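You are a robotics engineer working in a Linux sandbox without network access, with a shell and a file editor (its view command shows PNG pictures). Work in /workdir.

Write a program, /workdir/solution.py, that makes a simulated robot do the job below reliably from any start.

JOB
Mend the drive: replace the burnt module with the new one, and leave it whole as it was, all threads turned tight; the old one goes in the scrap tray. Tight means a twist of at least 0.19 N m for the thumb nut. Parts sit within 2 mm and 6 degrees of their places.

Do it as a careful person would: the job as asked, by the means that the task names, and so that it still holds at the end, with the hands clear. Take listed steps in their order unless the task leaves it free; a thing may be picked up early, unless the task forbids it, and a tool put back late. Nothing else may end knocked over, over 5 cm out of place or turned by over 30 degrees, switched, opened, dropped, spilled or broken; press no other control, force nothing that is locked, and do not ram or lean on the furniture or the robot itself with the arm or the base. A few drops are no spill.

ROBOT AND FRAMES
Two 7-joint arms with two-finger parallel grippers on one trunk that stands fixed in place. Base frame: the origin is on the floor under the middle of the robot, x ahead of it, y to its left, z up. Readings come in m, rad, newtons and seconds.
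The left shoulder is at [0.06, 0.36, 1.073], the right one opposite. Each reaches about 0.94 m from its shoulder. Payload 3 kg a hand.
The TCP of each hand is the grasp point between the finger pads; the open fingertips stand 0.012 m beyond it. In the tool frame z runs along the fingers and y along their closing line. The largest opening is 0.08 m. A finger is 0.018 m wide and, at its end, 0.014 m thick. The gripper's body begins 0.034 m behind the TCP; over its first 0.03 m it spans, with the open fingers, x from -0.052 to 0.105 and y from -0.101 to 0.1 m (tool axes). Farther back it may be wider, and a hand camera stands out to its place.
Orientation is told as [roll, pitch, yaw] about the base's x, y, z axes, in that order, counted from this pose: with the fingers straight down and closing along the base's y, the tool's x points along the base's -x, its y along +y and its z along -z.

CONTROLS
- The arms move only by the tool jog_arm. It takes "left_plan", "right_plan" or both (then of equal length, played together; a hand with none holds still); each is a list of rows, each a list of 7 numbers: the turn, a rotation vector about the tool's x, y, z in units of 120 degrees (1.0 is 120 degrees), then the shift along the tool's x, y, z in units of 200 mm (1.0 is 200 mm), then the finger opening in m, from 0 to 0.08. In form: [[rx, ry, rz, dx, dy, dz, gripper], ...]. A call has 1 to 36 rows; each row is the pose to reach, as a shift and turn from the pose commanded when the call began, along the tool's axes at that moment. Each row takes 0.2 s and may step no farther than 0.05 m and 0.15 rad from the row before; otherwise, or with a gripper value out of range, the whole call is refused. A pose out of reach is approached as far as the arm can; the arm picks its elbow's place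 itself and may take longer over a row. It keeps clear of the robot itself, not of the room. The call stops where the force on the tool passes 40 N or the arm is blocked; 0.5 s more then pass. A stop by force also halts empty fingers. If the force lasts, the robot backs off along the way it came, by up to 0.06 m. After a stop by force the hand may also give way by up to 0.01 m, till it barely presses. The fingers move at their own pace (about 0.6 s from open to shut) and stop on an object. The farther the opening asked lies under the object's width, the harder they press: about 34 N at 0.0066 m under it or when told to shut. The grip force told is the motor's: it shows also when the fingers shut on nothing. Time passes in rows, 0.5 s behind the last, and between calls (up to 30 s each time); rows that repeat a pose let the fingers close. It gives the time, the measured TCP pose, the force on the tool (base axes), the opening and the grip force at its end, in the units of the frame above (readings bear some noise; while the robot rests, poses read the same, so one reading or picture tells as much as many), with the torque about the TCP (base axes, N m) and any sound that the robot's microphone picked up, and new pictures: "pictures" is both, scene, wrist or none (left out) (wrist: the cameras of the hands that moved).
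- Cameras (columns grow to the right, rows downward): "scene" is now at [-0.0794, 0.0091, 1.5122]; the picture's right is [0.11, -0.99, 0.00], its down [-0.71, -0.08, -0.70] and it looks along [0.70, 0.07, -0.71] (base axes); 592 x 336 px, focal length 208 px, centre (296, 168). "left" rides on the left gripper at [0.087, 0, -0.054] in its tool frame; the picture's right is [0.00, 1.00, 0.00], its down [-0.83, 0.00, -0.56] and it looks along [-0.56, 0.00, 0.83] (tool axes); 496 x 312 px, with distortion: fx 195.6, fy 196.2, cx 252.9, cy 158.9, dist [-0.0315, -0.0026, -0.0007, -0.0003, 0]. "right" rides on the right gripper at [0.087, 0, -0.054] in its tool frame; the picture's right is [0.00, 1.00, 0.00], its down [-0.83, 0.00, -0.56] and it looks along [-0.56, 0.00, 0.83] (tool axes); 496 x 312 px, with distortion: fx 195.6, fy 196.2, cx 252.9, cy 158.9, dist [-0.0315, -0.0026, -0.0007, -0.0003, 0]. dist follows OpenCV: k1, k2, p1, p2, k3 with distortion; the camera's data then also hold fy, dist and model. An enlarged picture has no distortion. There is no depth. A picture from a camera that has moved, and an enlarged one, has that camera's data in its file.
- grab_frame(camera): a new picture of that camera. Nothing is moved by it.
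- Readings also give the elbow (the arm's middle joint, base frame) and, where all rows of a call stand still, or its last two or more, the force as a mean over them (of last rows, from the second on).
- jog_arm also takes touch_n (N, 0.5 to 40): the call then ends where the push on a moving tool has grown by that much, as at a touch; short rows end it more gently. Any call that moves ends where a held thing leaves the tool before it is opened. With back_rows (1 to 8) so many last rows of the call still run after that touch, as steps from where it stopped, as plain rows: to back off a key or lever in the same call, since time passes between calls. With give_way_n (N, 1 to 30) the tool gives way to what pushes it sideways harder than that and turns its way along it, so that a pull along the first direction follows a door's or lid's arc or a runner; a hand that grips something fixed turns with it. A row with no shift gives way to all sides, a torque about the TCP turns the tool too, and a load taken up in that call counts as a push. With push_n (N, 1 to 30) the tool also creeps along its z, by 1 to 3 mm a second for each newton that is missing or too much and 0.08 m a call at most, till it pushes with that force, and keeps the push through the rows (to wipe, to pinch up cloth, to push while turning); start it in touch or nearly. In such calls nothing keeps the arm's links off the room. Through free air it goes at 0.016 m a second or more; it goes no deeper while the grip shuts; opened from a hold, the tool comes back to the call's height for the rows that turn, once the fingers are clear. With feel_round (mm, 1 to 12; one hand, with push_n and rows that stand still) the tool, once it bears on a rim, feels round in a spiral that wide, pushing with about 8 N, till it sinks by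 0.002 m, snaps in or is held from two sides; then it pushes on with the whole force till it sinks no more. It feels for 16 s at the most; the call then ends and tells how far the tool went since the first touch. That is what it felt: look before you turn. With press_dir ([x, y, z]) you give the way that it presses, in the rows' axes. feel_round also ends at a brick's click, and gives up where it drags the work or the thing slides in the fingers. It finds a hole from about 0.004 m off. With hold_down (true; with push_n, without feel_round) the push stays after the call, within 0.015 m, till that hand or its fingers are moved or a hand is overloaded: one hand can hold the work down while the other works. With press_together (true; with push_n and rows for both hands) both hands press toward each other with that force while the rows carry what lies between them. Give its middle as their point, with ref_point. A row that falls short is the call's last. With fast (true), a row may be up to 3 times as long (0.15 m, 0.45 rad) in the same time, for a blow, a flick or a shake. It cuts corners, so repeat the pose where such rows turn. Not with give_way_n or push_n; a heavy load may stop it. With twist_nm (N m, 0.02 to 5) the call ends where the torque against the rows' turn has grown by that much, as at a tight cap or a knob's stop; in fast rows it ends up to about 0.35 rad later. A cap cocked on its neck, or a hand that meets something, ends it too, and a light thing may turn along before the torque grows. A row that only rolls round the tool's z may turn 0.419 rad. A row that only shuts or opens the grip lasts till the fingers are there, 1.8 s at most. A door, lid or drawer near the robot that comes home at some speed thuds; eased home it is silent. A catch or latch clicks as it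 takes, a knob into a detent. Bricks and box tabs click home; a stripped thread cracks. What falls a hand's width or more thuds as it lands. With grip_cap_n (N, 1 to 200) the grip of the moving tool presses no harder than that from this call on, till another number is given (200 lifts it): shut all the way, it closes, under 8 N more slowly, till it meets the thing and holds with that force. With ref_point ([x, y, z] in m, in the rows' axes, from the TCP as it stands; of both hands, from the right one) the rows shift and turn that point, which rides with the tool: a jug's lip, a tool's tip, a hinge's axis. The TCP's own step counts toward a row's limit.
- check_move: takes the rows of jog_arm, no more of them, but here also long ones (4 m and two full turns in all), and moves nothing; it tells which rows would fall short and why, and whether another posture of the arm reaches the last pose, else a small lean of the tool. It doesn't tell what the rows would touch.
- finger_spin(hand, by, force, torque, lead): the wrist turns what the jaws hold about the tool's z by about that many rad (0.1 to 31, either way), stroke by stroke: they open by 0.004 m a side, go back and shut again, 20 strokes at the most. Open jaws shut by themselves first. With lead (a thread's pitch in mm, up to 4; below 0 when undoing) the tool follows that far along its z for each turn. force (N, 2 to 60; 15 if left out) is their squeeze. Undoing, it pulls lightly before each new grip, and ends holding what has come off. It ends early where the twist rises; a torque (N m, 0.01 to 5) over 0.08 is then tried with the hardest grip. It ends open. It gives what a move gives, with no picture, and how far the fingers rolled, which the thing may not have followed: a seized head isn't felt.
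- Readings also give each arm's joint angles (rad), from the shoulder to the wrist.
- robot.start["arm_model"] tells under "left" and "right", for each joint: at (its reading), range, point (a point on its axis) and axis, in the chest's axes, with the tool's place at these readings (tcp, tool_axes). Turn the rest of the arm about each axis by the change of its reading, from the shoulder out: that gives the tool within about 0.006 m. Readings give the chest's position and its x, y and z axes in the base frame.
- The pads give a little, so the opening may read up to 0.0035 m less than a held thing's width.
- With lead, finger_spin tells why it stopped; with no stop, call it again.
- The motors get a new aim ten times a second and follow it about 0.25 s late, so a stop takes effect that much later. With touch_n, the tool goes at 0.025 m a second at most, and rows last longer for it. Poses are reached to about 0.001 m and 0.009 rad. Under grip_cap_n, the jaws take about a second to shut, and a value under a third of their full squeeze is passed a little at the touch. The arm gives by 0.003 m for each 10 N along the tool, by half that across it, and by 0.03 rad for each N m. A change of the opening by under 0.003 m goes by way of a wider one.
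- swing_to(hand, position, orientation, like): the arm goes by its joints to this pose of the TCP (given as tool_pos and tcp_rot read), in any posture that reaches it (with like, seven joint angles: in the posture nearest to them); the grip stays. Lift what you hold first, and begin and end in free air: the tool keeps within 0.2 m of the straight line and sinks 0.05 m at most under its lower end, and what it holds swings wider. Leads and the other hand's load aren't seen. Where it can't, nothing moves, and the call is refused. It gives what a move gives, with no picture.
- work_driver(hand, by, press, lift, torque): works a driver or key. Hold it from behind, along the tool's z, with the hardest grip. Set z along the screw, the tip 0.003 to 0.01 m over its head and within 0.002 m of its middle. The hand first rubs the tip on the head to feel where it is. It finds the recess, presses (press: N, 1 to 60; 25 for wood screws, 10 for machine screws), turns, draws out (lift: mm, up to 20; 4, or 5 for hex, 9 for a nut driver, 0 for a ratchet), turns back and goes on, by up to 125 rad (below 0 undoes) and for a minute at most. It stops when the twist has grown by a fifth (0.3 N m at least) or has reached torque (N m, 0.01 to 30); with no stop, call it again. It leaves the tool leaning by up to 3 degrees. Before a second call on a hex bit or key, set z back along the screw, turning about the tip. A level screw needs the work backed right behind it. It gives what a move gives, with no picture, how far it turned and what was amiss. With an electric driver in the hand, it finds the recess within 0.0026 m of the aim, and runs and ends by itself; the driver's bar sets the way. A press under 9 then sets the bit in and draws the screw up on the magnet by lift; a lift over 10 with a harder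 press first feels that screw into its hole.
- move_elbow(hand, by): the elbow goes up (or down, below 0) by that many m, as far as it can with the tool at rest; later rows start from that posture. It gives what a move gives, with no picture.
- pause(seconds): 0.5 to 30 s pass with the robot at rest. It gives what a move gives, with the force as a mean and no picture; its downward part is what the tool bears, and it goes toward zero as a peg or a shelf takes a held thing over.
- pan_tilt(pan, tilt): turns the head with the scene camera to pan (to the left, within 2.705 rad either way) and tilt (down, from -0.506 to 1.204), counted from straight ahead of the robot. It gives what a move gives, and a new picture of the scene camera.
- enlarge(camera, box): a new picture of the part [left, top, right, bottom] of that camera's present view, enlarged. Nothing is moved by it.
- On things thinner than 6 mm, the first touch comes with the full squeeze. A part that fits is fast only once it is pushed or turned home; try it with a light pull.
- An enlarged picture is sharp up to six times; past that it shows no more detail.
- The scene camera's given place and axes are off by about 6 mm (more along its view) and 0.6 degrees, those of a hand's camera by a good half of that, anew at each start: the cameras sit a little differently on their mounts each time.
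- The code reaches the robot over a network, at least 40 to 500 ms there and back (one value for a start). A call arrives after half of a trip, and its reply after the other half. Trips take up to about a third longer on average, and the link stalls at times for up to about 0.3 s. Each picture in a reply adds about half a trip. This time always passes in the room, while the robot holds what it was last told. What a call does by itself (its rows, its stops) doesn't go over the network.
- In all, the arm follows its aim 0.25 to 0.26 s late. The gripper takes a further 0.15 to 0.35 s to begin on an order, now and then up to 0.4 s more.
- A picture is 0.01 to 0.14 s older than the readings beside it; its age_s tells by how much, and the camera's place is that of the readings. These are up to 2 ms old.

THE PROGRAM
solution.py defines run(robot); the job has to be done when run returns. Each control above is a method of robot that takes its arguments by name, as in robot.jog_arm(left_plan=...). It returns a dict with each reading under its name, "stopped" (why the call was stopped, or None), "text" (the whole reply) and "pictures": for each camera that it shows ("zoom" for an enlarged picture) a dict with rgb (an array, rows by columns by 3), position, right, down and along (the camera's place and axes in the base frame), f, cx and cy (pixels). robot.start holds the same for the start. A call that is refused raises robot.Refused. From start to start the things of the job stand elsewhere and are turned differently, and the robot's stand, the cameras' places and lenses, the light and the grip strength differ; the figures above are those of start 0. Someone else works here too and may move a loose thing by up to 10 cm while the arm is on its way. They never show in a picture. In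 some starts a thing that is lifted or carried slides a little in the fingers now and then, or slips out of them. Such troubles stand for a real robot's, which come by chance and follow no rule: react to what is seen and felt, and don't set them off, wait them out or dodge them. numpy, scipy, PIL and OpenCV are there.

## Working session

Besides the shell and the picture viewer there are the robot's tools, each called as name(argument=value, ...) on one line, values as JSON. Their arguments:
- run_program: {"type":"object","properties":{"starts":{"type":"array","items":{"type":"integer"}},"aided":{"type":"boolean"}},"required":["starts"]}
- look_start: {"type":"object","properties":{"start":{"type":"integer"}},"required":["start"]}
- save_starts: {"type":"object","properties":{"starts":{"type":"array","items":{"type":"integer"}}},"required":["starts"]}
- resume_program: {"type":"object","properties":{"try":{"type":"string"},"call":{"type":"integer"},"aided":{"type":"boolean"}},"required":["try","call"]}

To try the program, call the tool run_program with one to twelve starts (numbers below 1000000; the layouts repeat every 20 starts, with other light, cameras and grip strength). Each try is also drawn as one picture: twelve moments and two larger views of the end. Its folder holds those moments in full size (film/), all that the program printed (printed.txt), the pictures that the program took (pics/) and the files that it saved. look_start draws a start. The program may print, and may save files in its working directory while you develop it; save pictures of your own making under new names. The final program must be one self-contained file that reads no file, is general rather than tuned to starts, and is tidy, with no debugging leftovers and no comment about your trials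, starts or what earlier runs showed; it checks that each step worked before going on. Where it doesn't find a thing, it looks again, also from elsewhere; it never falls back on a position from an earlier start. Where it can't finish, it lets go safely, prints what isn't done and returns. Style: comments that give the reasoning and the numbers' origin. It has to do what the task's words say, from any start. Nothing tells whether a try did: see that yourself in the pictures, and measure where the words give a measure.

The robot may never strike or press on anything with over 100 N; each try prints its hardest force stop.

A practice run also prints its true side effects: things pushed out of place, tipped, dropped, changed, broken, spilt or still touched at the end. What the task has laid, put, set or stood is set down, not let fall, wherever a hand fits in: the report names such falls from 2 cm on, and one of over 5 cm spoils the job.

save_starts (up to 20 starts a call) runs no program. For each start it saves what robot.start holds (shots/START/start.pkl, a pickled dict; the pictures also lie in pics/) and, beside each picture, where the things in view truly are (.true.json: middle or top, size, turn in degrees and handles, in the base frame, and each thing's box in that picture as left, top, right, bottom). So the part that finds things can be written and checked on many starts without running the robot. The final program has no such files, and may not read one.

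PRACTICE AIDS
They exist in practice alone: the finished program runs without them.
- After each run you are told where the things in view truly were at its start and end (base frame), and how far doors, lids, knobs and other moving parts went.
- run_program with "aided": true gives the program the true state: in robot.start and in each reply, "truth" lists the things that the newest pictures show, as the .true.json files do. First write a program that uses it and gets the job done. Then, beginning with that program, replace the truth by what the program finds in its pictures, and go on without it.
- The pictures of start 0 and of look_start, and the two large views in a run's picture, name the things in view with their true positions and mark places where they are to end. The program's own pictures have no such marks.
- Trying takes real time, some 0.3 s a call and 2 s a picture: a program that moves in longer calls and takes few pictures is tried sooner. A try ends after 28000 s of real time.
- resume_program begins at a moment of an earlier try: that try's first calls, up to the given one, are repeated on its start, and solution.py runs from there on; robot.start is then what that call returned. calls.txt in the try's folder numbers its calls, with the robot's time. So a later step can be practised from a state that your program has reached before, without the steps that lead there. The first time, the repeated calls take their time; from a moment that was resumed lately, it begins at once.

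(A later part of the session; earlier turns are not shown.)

```bash
cd /workdir; for d in runs/012_*; do echo == $d; cut -c1-210 $d/log.txt | grep -v "^put\|^STOP" | sed 's/ None \[\]//; s/, / /g' | awk '{ if ($1=="start"||$1=="above") print; else {sub(/ \[0\.[0-9 .-]*\]\)/,")"); printf "%s | ", $0; if ($1=="back") print ""} }'; done
```

```text
== runs/012_start21
start [0.38 0.078 0.755] -38.0
above 5.4 gap 0.0598 ([-1.0 -1.0 100.0] 0 0 [0.38 0.078 0.755])
grip 8.7 gap 0.0312 ([1.0 -0.0 8.0] 0 0) | lift 10.7 gap 0.0312 ([1.0 -0.0 8.0] 0 0) | carry 12.9 gap 0.0312 ([0.0 1.0 8.0] 0 0) | back 15.1 gap 0.0312 ([-0.0 -1.0 8.0] 0 0) | 
above 19.3 gap 0.0602 ([0.0 -1.0 98.0] 0 0 [0.379 0.078 0.755])
grip 22.1 gap 0.0312 ([-1.0 0.0 7.0] 0 0) | lift 24.1 gap 0.0312 ([-1.0 -0.0 7.0] 0 0) | carry 26.3 gap 0.0312 ([-1.0 1.0 7.0] 0 0) | back 28.5 gap 0.0312 ([-1.0 0.0 7.0] 0 0) | 
== runs/012_start22
start [0.415 0.03 0.755] -27.0
above 5.1 gap 0.06 ([-1.0 -1.0 98.0] 0 0 [0.415 0.03 0.755])
grip 8.9 gap 0.0311 ([-2.0 -0.0 6.0] 0 0) | lift 11.2 gap 0.0311 ([-2.0 -0.0 6.0] 0 0) | carry 13.5 gap 0.0311 ([-2.0 1.0 7.0] 0 0) | back 15.9 gap 0.0311 ([-3.0 -0.0 6.0] 0 0) | 
above 20.6 gap 0.0601 ([-1.0 2.0 99.0] 0 0 [0.414 0.03 0.755])
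grip 24.2 gap 0.0312 ([-0.0 1.0 7.0] 0 0) | lift 26.4 gap 0.0312 ([-0.0 -0.0 8.0] 0 0) | carry 28.9 gap 0.0312 ([-0.0 1.0 8.0] 0 0) | back 31.2 gap 0.0312 ([-0.0 -0.0 7.0] 0 0) | 
== runs/012_start24
start [0.35 0.107 0.755] -57.0
above 6.5 gap 0.0598 ([0.0 0.0 99.0] 0 0 [0.35 0.107 0.755])
grip 9.7 gap 0.0311 ([1.0 -0.0 6.0] 0 0) | lift 11.5 gap 0.0311 ([1.0 -0.0 6.0] 0 0) | carry 14.0 gap 0.0311 ([1.0 -0.0 7.0] 0 0) | back 16.2 gap 0.0311 ([1.0 0.0 7.0] 0 0) | 
above 20.4 gap 0.0605 ([1.0 -0.0 100.0] 0 0 [0.349 0.107 0.755])
grip 24.1 gap 0.0313 ([-0.0 -0.0 7.0] 0 0) | lift 26.2 gap 0.0313 ([0.0 0.0 7.0] 0 0) | carry 28.5 gap 0.0313 ([0.0 0.0 6.0] 0 0) | back 30.8 gap 0.0313 ([0.0 -0.0 6.0] 0 0) | 
== runs/012_start25
start [0.505 -0.022 0.755] -41.0
above 6.2 gap 0.0599 ([0.0 0.0 99.0] 0 0 [0.505 -0.022 0.755])
grip 9.9 gap 0.0315 ([-1.0 -0.0 6.0] 0 0) | lift 11.9 gap 0.0315 ([-1.0 0.0 6.0] 0 0) | carry 14.1 gap 0.0315 ([-1.0 0.0 6.0] 0 0) | back 16.3 gap 0.0 ([-15.0 90.0 126.0] 0 0) None ['heard: thud'] | 
above 19.6 gap 0.0592 ([-15.0 91.0 108.0] 0 0 [0.575 0.036 0.747])
grip 23.1 gap 0.0312 ([1.0 -0.0 7.0] 0 0) | lift 25.1 gap 0.0312 ([1.0 -1.0 7.0] 0 0) | carry 26.9 gap 0.0312 ([1.0 0.0 7.0] 0 1) | back 28.7 gap 0.0312 ([2.0 1.0 7.0] 0 0) | 
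== runs/012_start26
start [0.523 -0.071 0.755] -32.0
above 5.4 gap 0.0601 ([-1.0 -0.0 102.0] 0 0 [0.523 -0.071 0.755])
grip 9.8 gap 0.0312 ([0.0 0.0 7.0] 0 0) | lift 12.0 gap 0.0312 ([-0.0 -0.0 7.0] 0 0) | carry 13.8 gap 0.0312 ([-1.0 0.0 8.0] 0 0) | back 15.7 gap 0.0312 ([-0.0 -1.0 7.0] 0 0) | 
above 20.4 gap 0.06 ([1.0 1.0 101.0] 0 0 [0.522 -0.069 0.755])
grip 24.1 gap 0.0311 ([-1.0 -0.0 8.0] 0 0) | lift 26.3 gap 0.0311 ([-1.0 0.0 7.0] 0 0) | carry 28.1 gap 0.0311 ([-1.0 0.0 7.0] 0 0) | back 29.9 gap 0.0311 ([-0.0 -2.0 8.0] 0 0) | 
== runs/012_start27
start [0.394 0.021 0.755] -50.0
above 6.5 gap 0.0601 ([1.0 -1.0 97.0] 0 0 [0.394 0.021 0.755])
grip 11.5 gap 0.0311 ([-1.0 -0.0 6.0] 0 0) | lift 14.1 gap 0.0311 ([-2.0 1.0 8.0] 0 2) | carry 17.1 gap 0.0 ([-5.0 -99.0 151.0] -29 0) stopped in row 7 (left hand): the held thing left the tool; the commanded pose is now the measured one ['heard: thud'] | back 20.0 gap 0.0 ([20.0 151.0 125.0] -29 0) | 
above 25.9 gap 0.0602 ([20.0 151.0 107.0] -29 0 [0.496 0.131 0.747])
grip 31.5 gap 0.0313 ([6.0 -0.0 6.0] 0 0) | lift 34.1 gap 0.0313 ([6.0 -1.0 5.0] 0 0) | carry 36.3 gap 0.0313 ([7.0 -0.0 5.0] 0 0) | back 38.6 gap 0.0313 ([7.0 1.0 5.0] 0 0) | 
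== runs/012_start28
start [0.488 -0.151 0.755] -44.0
above 4.8 gap 0.0598 ([1.0 1.0 100.0] 0 0 [0.488 -0.151 0.755])
grip 8.0 gap 0.0311 ([-0.0 0.0 6.0] 0 0) | lift 9.9 gap 0.0311 ([0.0 1.0 7.0] 0 0) | carry 12.2 gap 0.0311 ([-0.0 -0.0 7.0] 0 0) | back 14.6 gap 0.0311 ([-0.0 -1.0 6.0] 0 0) | 
above 18.6 gap 0.06 ([-1.0 0.0 102.0] 0 0 [0.49 -0.151 0.755])
grip 21.8 gap 0.0311 ([0.0 0.0 5.0] 0 0) | lift 23.7 gap 0.031 ([-0.0 0.0 6.0] 0 0) | carry 26.1 gap 0.031 ([-0.0 -0.0 7.0] 0 0) | back 28.4 gap 0.031 ([-1.0 -1.0 6.0] 0 0) | 
== runs/012_start29
start [0.437 -0.018 0.755] -57.0
above 5.3 gap 0.0598 ([1.0 1.0 98.0] 0 0 [0.437 -0.018 0.755])
grip 8.4 gap 0.0312 ([0.0 -0.0 5.0] 0 0) | lift 10.2 gap 0.0309 ([0.0 -0.0 5.0] 0 0) | carry 12.1 gap 0.0309 ([-0.0 -0.0 5.0] 0 0) | back 13.9 gap 0.0309 ([-0.0 -0.0 5.0] 0 0) | 
above 17.7 gap 0.0599 ([-0.0 2.0 101.0] 0 0 [0.437 -0.016 0.755])
grip 20.5 gap 0.0309 ([-1.0 -0.0 7.0] 0 0) | lift 22.3 gap 0.0309 ([-0.0 0.0 8.0] 0 0) | carry 24.1 gap 0.0309 ([-1.0 -0.0 8.0] 0 0) | back 26.0 gap 0.0309 ([-1.0 0.0 8.0] 0 0) | 
== runs/012_start30
start [0.439 -0.028 0.755] -44.0
above 5.6 gap 0.0602 ([-3.0 2.0 100.0] 0 0 [0.439 -0.028 0.755])
grip 9.6 gap 0.0311 ([-2.0 -0.0 9.0] 0 0) | lift 12.0 gap 0.0311 ([-3.0 0.0 8.0] 0 0) | carry 14.5 gap 0.0311 ([-3.0 0.0 8.0] 0 0) | back 16.9 gap 0.0311 ([-2.0 -0.0 9.0] 0 0) | 
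above 22.4 gap 0.0601 ([-2.0 1.0 101.0] 0 0 [0.442 -0.03 0.755])
grip 26.4 gap 0.0311 ([0.0 0.0 8.0] 0 0) | lift 28.9 gap 0.0311 ([0.0 -0.0 8.0] 0 0) | carry 31.3 gap 0.0311 ([-0.0 -0.0 8.0] 0 0) | back 33.7 gap 0.0311 ([0.0 -0.0 8.0] 0 0) | 
== runs/012_start31
start [0.355 -0.074 0.755] -54.0
above 6.8 gap 0.06 ([-0.0 0.0 101.0] 0 0 [0.355 -0.074 0.755])
grip 12.1 gap 0.0308 ([-1.0 -0.0 8.0] 0 0) | lift 15.0 gap 0.0308 ([-1.0 0.0 7.0] 0 0) | carry 18.1 gap 0.0308 ([-1.0 -0.0 7.0] 0 0) | back 21.2 gap 0.0308 ([-1.0 0.0 8.0] 0 0) | 
above 27.5 gap 0.0598 ([-2.0 0.0 99.0] 0 0 [0.356 -0.075 0.755])
grip 32.1 gap 0.0312 ([-1.0 -0.0 6.0] 0 0) | lift 35.0 gap 0.0312 ([-1.0 -0.0 6.0] 0 0) | carry 38.1 gap 0.0312 ([-1.0 1.0 7.0] 0 0) | back 41.2 gap 0.0312 ([-0.0 -1.0 6.0] 0 0) | 
== runs/012_start32
start [0.44 -0.056 0.755] -47.0
above 4.7 gap 0.0599 ([-1.0 -0.0 100.0] 0 0 [0.44 -0.056 0.755])
grip 8.3 gap 0.0311 ([0.0 -1.0 6.0] 0 0) | lift 10.3 gap 0.0311 ([-0.0 0.0 7.0] 0 0) | carry 12.8 gap 0.0311 ([1.0 1.0 7.0] 0 0) | back 15.3 gap 0.0311 ([0.0 -1.0 6.0] 0 0) | 
above 19.8 gap 0.0601 ([0.0 -1.0 100.0] 0 0 [0.438 -0.056 0.755])
grip 23.4 gap 0.0311 ([-0.0 -0.0 6.0] 0 0) | lift 25.5 gap 0.0311 ([-0.0 0.0 7.0] 0 0) | carry 27.9 gap 0.0311 ([0.0 0.0 7.0] 0 0) | back 30.4 gap 0.0311 ([-0.0 -1.0 6.0] 0 0) | 
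== runs/012_start33
start [0.416 -0.018 0.755] -36.0
above 5.4 gap 0.0598 ([-1.0 -2.0 101.0] 0 0 [0.416 -0.018 0.755])
grip 9.1 gap 0.031 ([-2.0 0.0 9.0] 0 0) | lift 11.5 gap 0.031 ([-1.0 0.0 9.0] 0 0) | carry 14.2 gap 0.031 ([-1.0 1.0 10.0] 0 0) | back 16.9 gap 0.031 ([-2.0 -0.0 9.0] 0 0) | 
above 22.2 gap 0.0598 ([-3.0 -1.0 101.0] 0 0 [0.417 -0.017 0.755])
grip 26.2 gap 0.0311 ([-2.0 0.0 7.0] 0 0) | lift 28.7 gap 0.0311 ([-3.0 0.0 7.0] 0 0) | carry 31.3 gap 0.0311 ([-2.0 -0.0 7.0] 0 0) | back 34.0 gap 0.0311 ([-2.0 -0.0 7.0] 0 0) | 
```

```bash
cd /workdir; ls; ls dev runs; cat dev/lib0.py
```

```text
dev
mont.py
pics
runs
shots
solution.py
start0
tab.py
v
dev:
e1.py
e2.py
e3.py
e4.py
e5.py
e6.py
e7.py
e8.py
e9.py
lib0.py

runs:
002_start1
003_start1
004_start1
005_start1
006_start0
006_start14
006_start15
006_start17
006_start19
006_start2
006_start3
006_start4
006_start5
006_start6
006_start8
006_start9
007_start0
007_start17
007_start19
007_start3
008_start3
009_start3
010_start3
011_start3
012_start21
012_start22
012_start24
012_start25
012_start26
012_start27
012_start28
012_start29
012_start30
012_start31
012_start32
012_start33
import numpy as np, cv2, pickle, json, time
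from scipy.spatial.transform import Rotation as Rot
R0=np.diag([-1.,1.,-1.])
def rot_of(rpy): return Rot.from_euler('xyz',rpy).as_matrix()@R0
def down(yaw): return rot_of([0,0,yaw])
class Arm:
    def __init__(s,robot,side):
        s.robot=robot; s.side=side; s.last=robot.start
        s.p=np.array(robot.start[side+'_tool_pos']); s.R=rot_of(robot.start[side+'_tcp_rot']); s.g=min(0.08,robot.start[side+'_finger_gap'])
    def meas(s,r=None):
        r=r or s.last
        return np.array(r[s.side+'_tool_pos']),rot_of(r[s.side+'_tcp_rot'])
    def rows(s,p,R,g,step=0.04,astep=0.13,hold=0):
        d=s.R.T@(np.asarray(p)-s.p); rv=Rot.from_matrix(s.R.T@R).as_rotvec()
        n=max(1,int(np.ceil(max(np.linalg.norm(d)/step,np.linalg.norm(rv)/astep))))
        rows=[list(rv*k/n/np.radians(120))+list(d*k/n/0.2)+[g] for k in range(1,n+1)]
        return rows+[rows[-1]]*hold
    def go(s,p=None,R=None,g=None,step=0.04,astep=0.13,hold=0,**kw):
        p=s.p if p is None else np.asarray(p,float); R=s.R if R is None else R; g=s.g if g is None else g
        rows=s.rows(p,R,g,step,astep,hold)
        if len(rows)>36:
            rv=Rot.from_matrix(s.R.T@R).as_rotvec()
            s.go((s.p+p)/2,s.R@Rot.from_rotvec(rv/2).as_matrix(),g,step,astep)
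            return s.go(p,R,g,step,astep,hold,**kw)
        r=s.robot.jog_arm(**{s.side+'_plan':[[float(x) for x in q] for q in rows]},**kw)
        s.last=r; s.g=g
        if r['stopped']:
            print('STOPPED',r['stopped']); s.p,s.R=s.meas()
        else: s.p,s.R=p,R
        return r
    def sync(s,r):
        s.last=r; s.p,s.R=s.meas(); return r
    def show(s,tag=''):
        r=s.last; k=s.side
        print(tag,'t',r['time_s'],'cmd',np.round(s.p,4),'pos',r[k+'_tool_pos'],'rot',r[k+'_tcp_rot'],'F',r[k+'_ft_force'],'T',r[k+'_torque'],'gap',r[k+'_finger_gap'],r[k+'_gripper_force'],'stop',r['stopped'])
def save(name,pic,extra=None):
    cv2.imwrite(name+'.png',np.ascontiguousarray(pic['rgb'][:,:,::-1]))
    pickle.dump(dict(pic,extra=extra),open(name+'.pkl','wb'))
def thing(r,name,i=0):
    T=r['truth']
    if isinstance(T,dict): T=T['things']
    return [t for t in T if t['name']==name and 'centre' in t][i]
def proj(pic,P):
    q=np.asarray(P,float)-pic['position']; x=(q@pic['right'])/(q@pic['along']); y=(q@pic['down'])/(q@pic['along'])
    if 'dist' in pic:
        k1,k2,p1,p2,k3=pic['dist']; r2=x*x+y*y; k=1+k1*r2+k2*r2*r2
        x,y=x*k+2*p1*x*y+p2*(r2+2*x*x),y*k+p1*(r2+2*y*y)+2*p2*x*y
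    return np.array([pic['cx']+pic['f']*x,pic['cy']+pic.get('fy',pic['f'])*y])
CAM_P=np.array([0.087,0,-0.054]); CAM_R=np.array([[0,1,0],[-0.8275,0,-0.5616],[-0.5616,0,0.8275]])
def zoom(arm,P,mag,name):
    p,R=arm.meas()
    pic=dict(position=p+R@CAM_P,right=R@CAM_R[0],down=R@CAM_R[1],along=R@CAM_R[2],f=195.6,cx=252.9,cy=158.9)
    u,v=proj(pic,P); w,h=248/mag,156/mag
    u=np.clip(u,w,496-w); v=np.clip(v,h,312-h)
    r=arm.robot.enlarge(camera=arm.side,box=[int(round(u-w)),int(round(v-h)),int(round(u+w)),int(round(v+h))])
    save(name,r['pictures']['zoom'],dict(p=p,R=R,truth=r.get('truth')))
    return r
def short(r):
    return '\n'.join(l for l in r['text'].split('\n') if not l.startswith(('right_','chest','head','left_elbow')))
def tr(r,names=('motor drive','new module','drive heat sink','drive fan','finger guard','thumb nut','burnt module')):
    for t in r['truth']:
        if t['name'] in names: print('   ',t['name'],t['centre'],t['yaw'],t['tilt'],t['foot_top_z'])
import builtins
_log=open('log.txt','w')
def print(*a): builtins.print(*a,file=_log,flush=True)
def raw(arm,rows,**kw):
    rr=[[float(x) for x in (*(np.array(q[:3])/np.radians(120)),*(np.array(q[3:6])/0.2),q[6])] for q in rows]
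    r=arm.robot.jog_arm(**{arm.side+'_plan':rr},**kw); arm.last=r; q=rows[-1]; arm.g=q[6]
    if r['stopped']: arm.p,arm.R=arm.meas()
    else:
        arm.p=arm.p+arm.R@np.array(q[3:6]); arm.R=arm.R@Rot.from_rotvec(q[:3]).as_matrix()
    return r
def roll_rows(a0,a1,z0,z1,g,step=0.41):
    n=int(np.ceil(abs(a1-a0)/step))
    return [[0,0,a0+(a1-a0)*k/n,0,0,z0+(z1-z0)*k/n,g] for k in range(1,n+1)]
def show2(arm,tag=''):
    r=arm.last;k=arm.side
    print(tag,'t',r['time_s'],'err',np.round((np.array(r[k+'_tool_pos'])-arm.p)*1e3,1),'z',r[k+'_tool_pos'][2],'rot',r[k+'_tcp_rot'],'F',r.get(k+'_mean force',r[k+'_ft_force']),'T',r[k+'_torque'],'gap',r[k+'_finger_gap'],r[k+'_gripper_force'],'q',r[k+'_joint angles'],r['stopped'],[l for l in r['text'].split('\n') if 'sound' in l or 'hear' in l])
def yaw_of(R): return np.arctan2(-R[1,0],-R[0,0])
```

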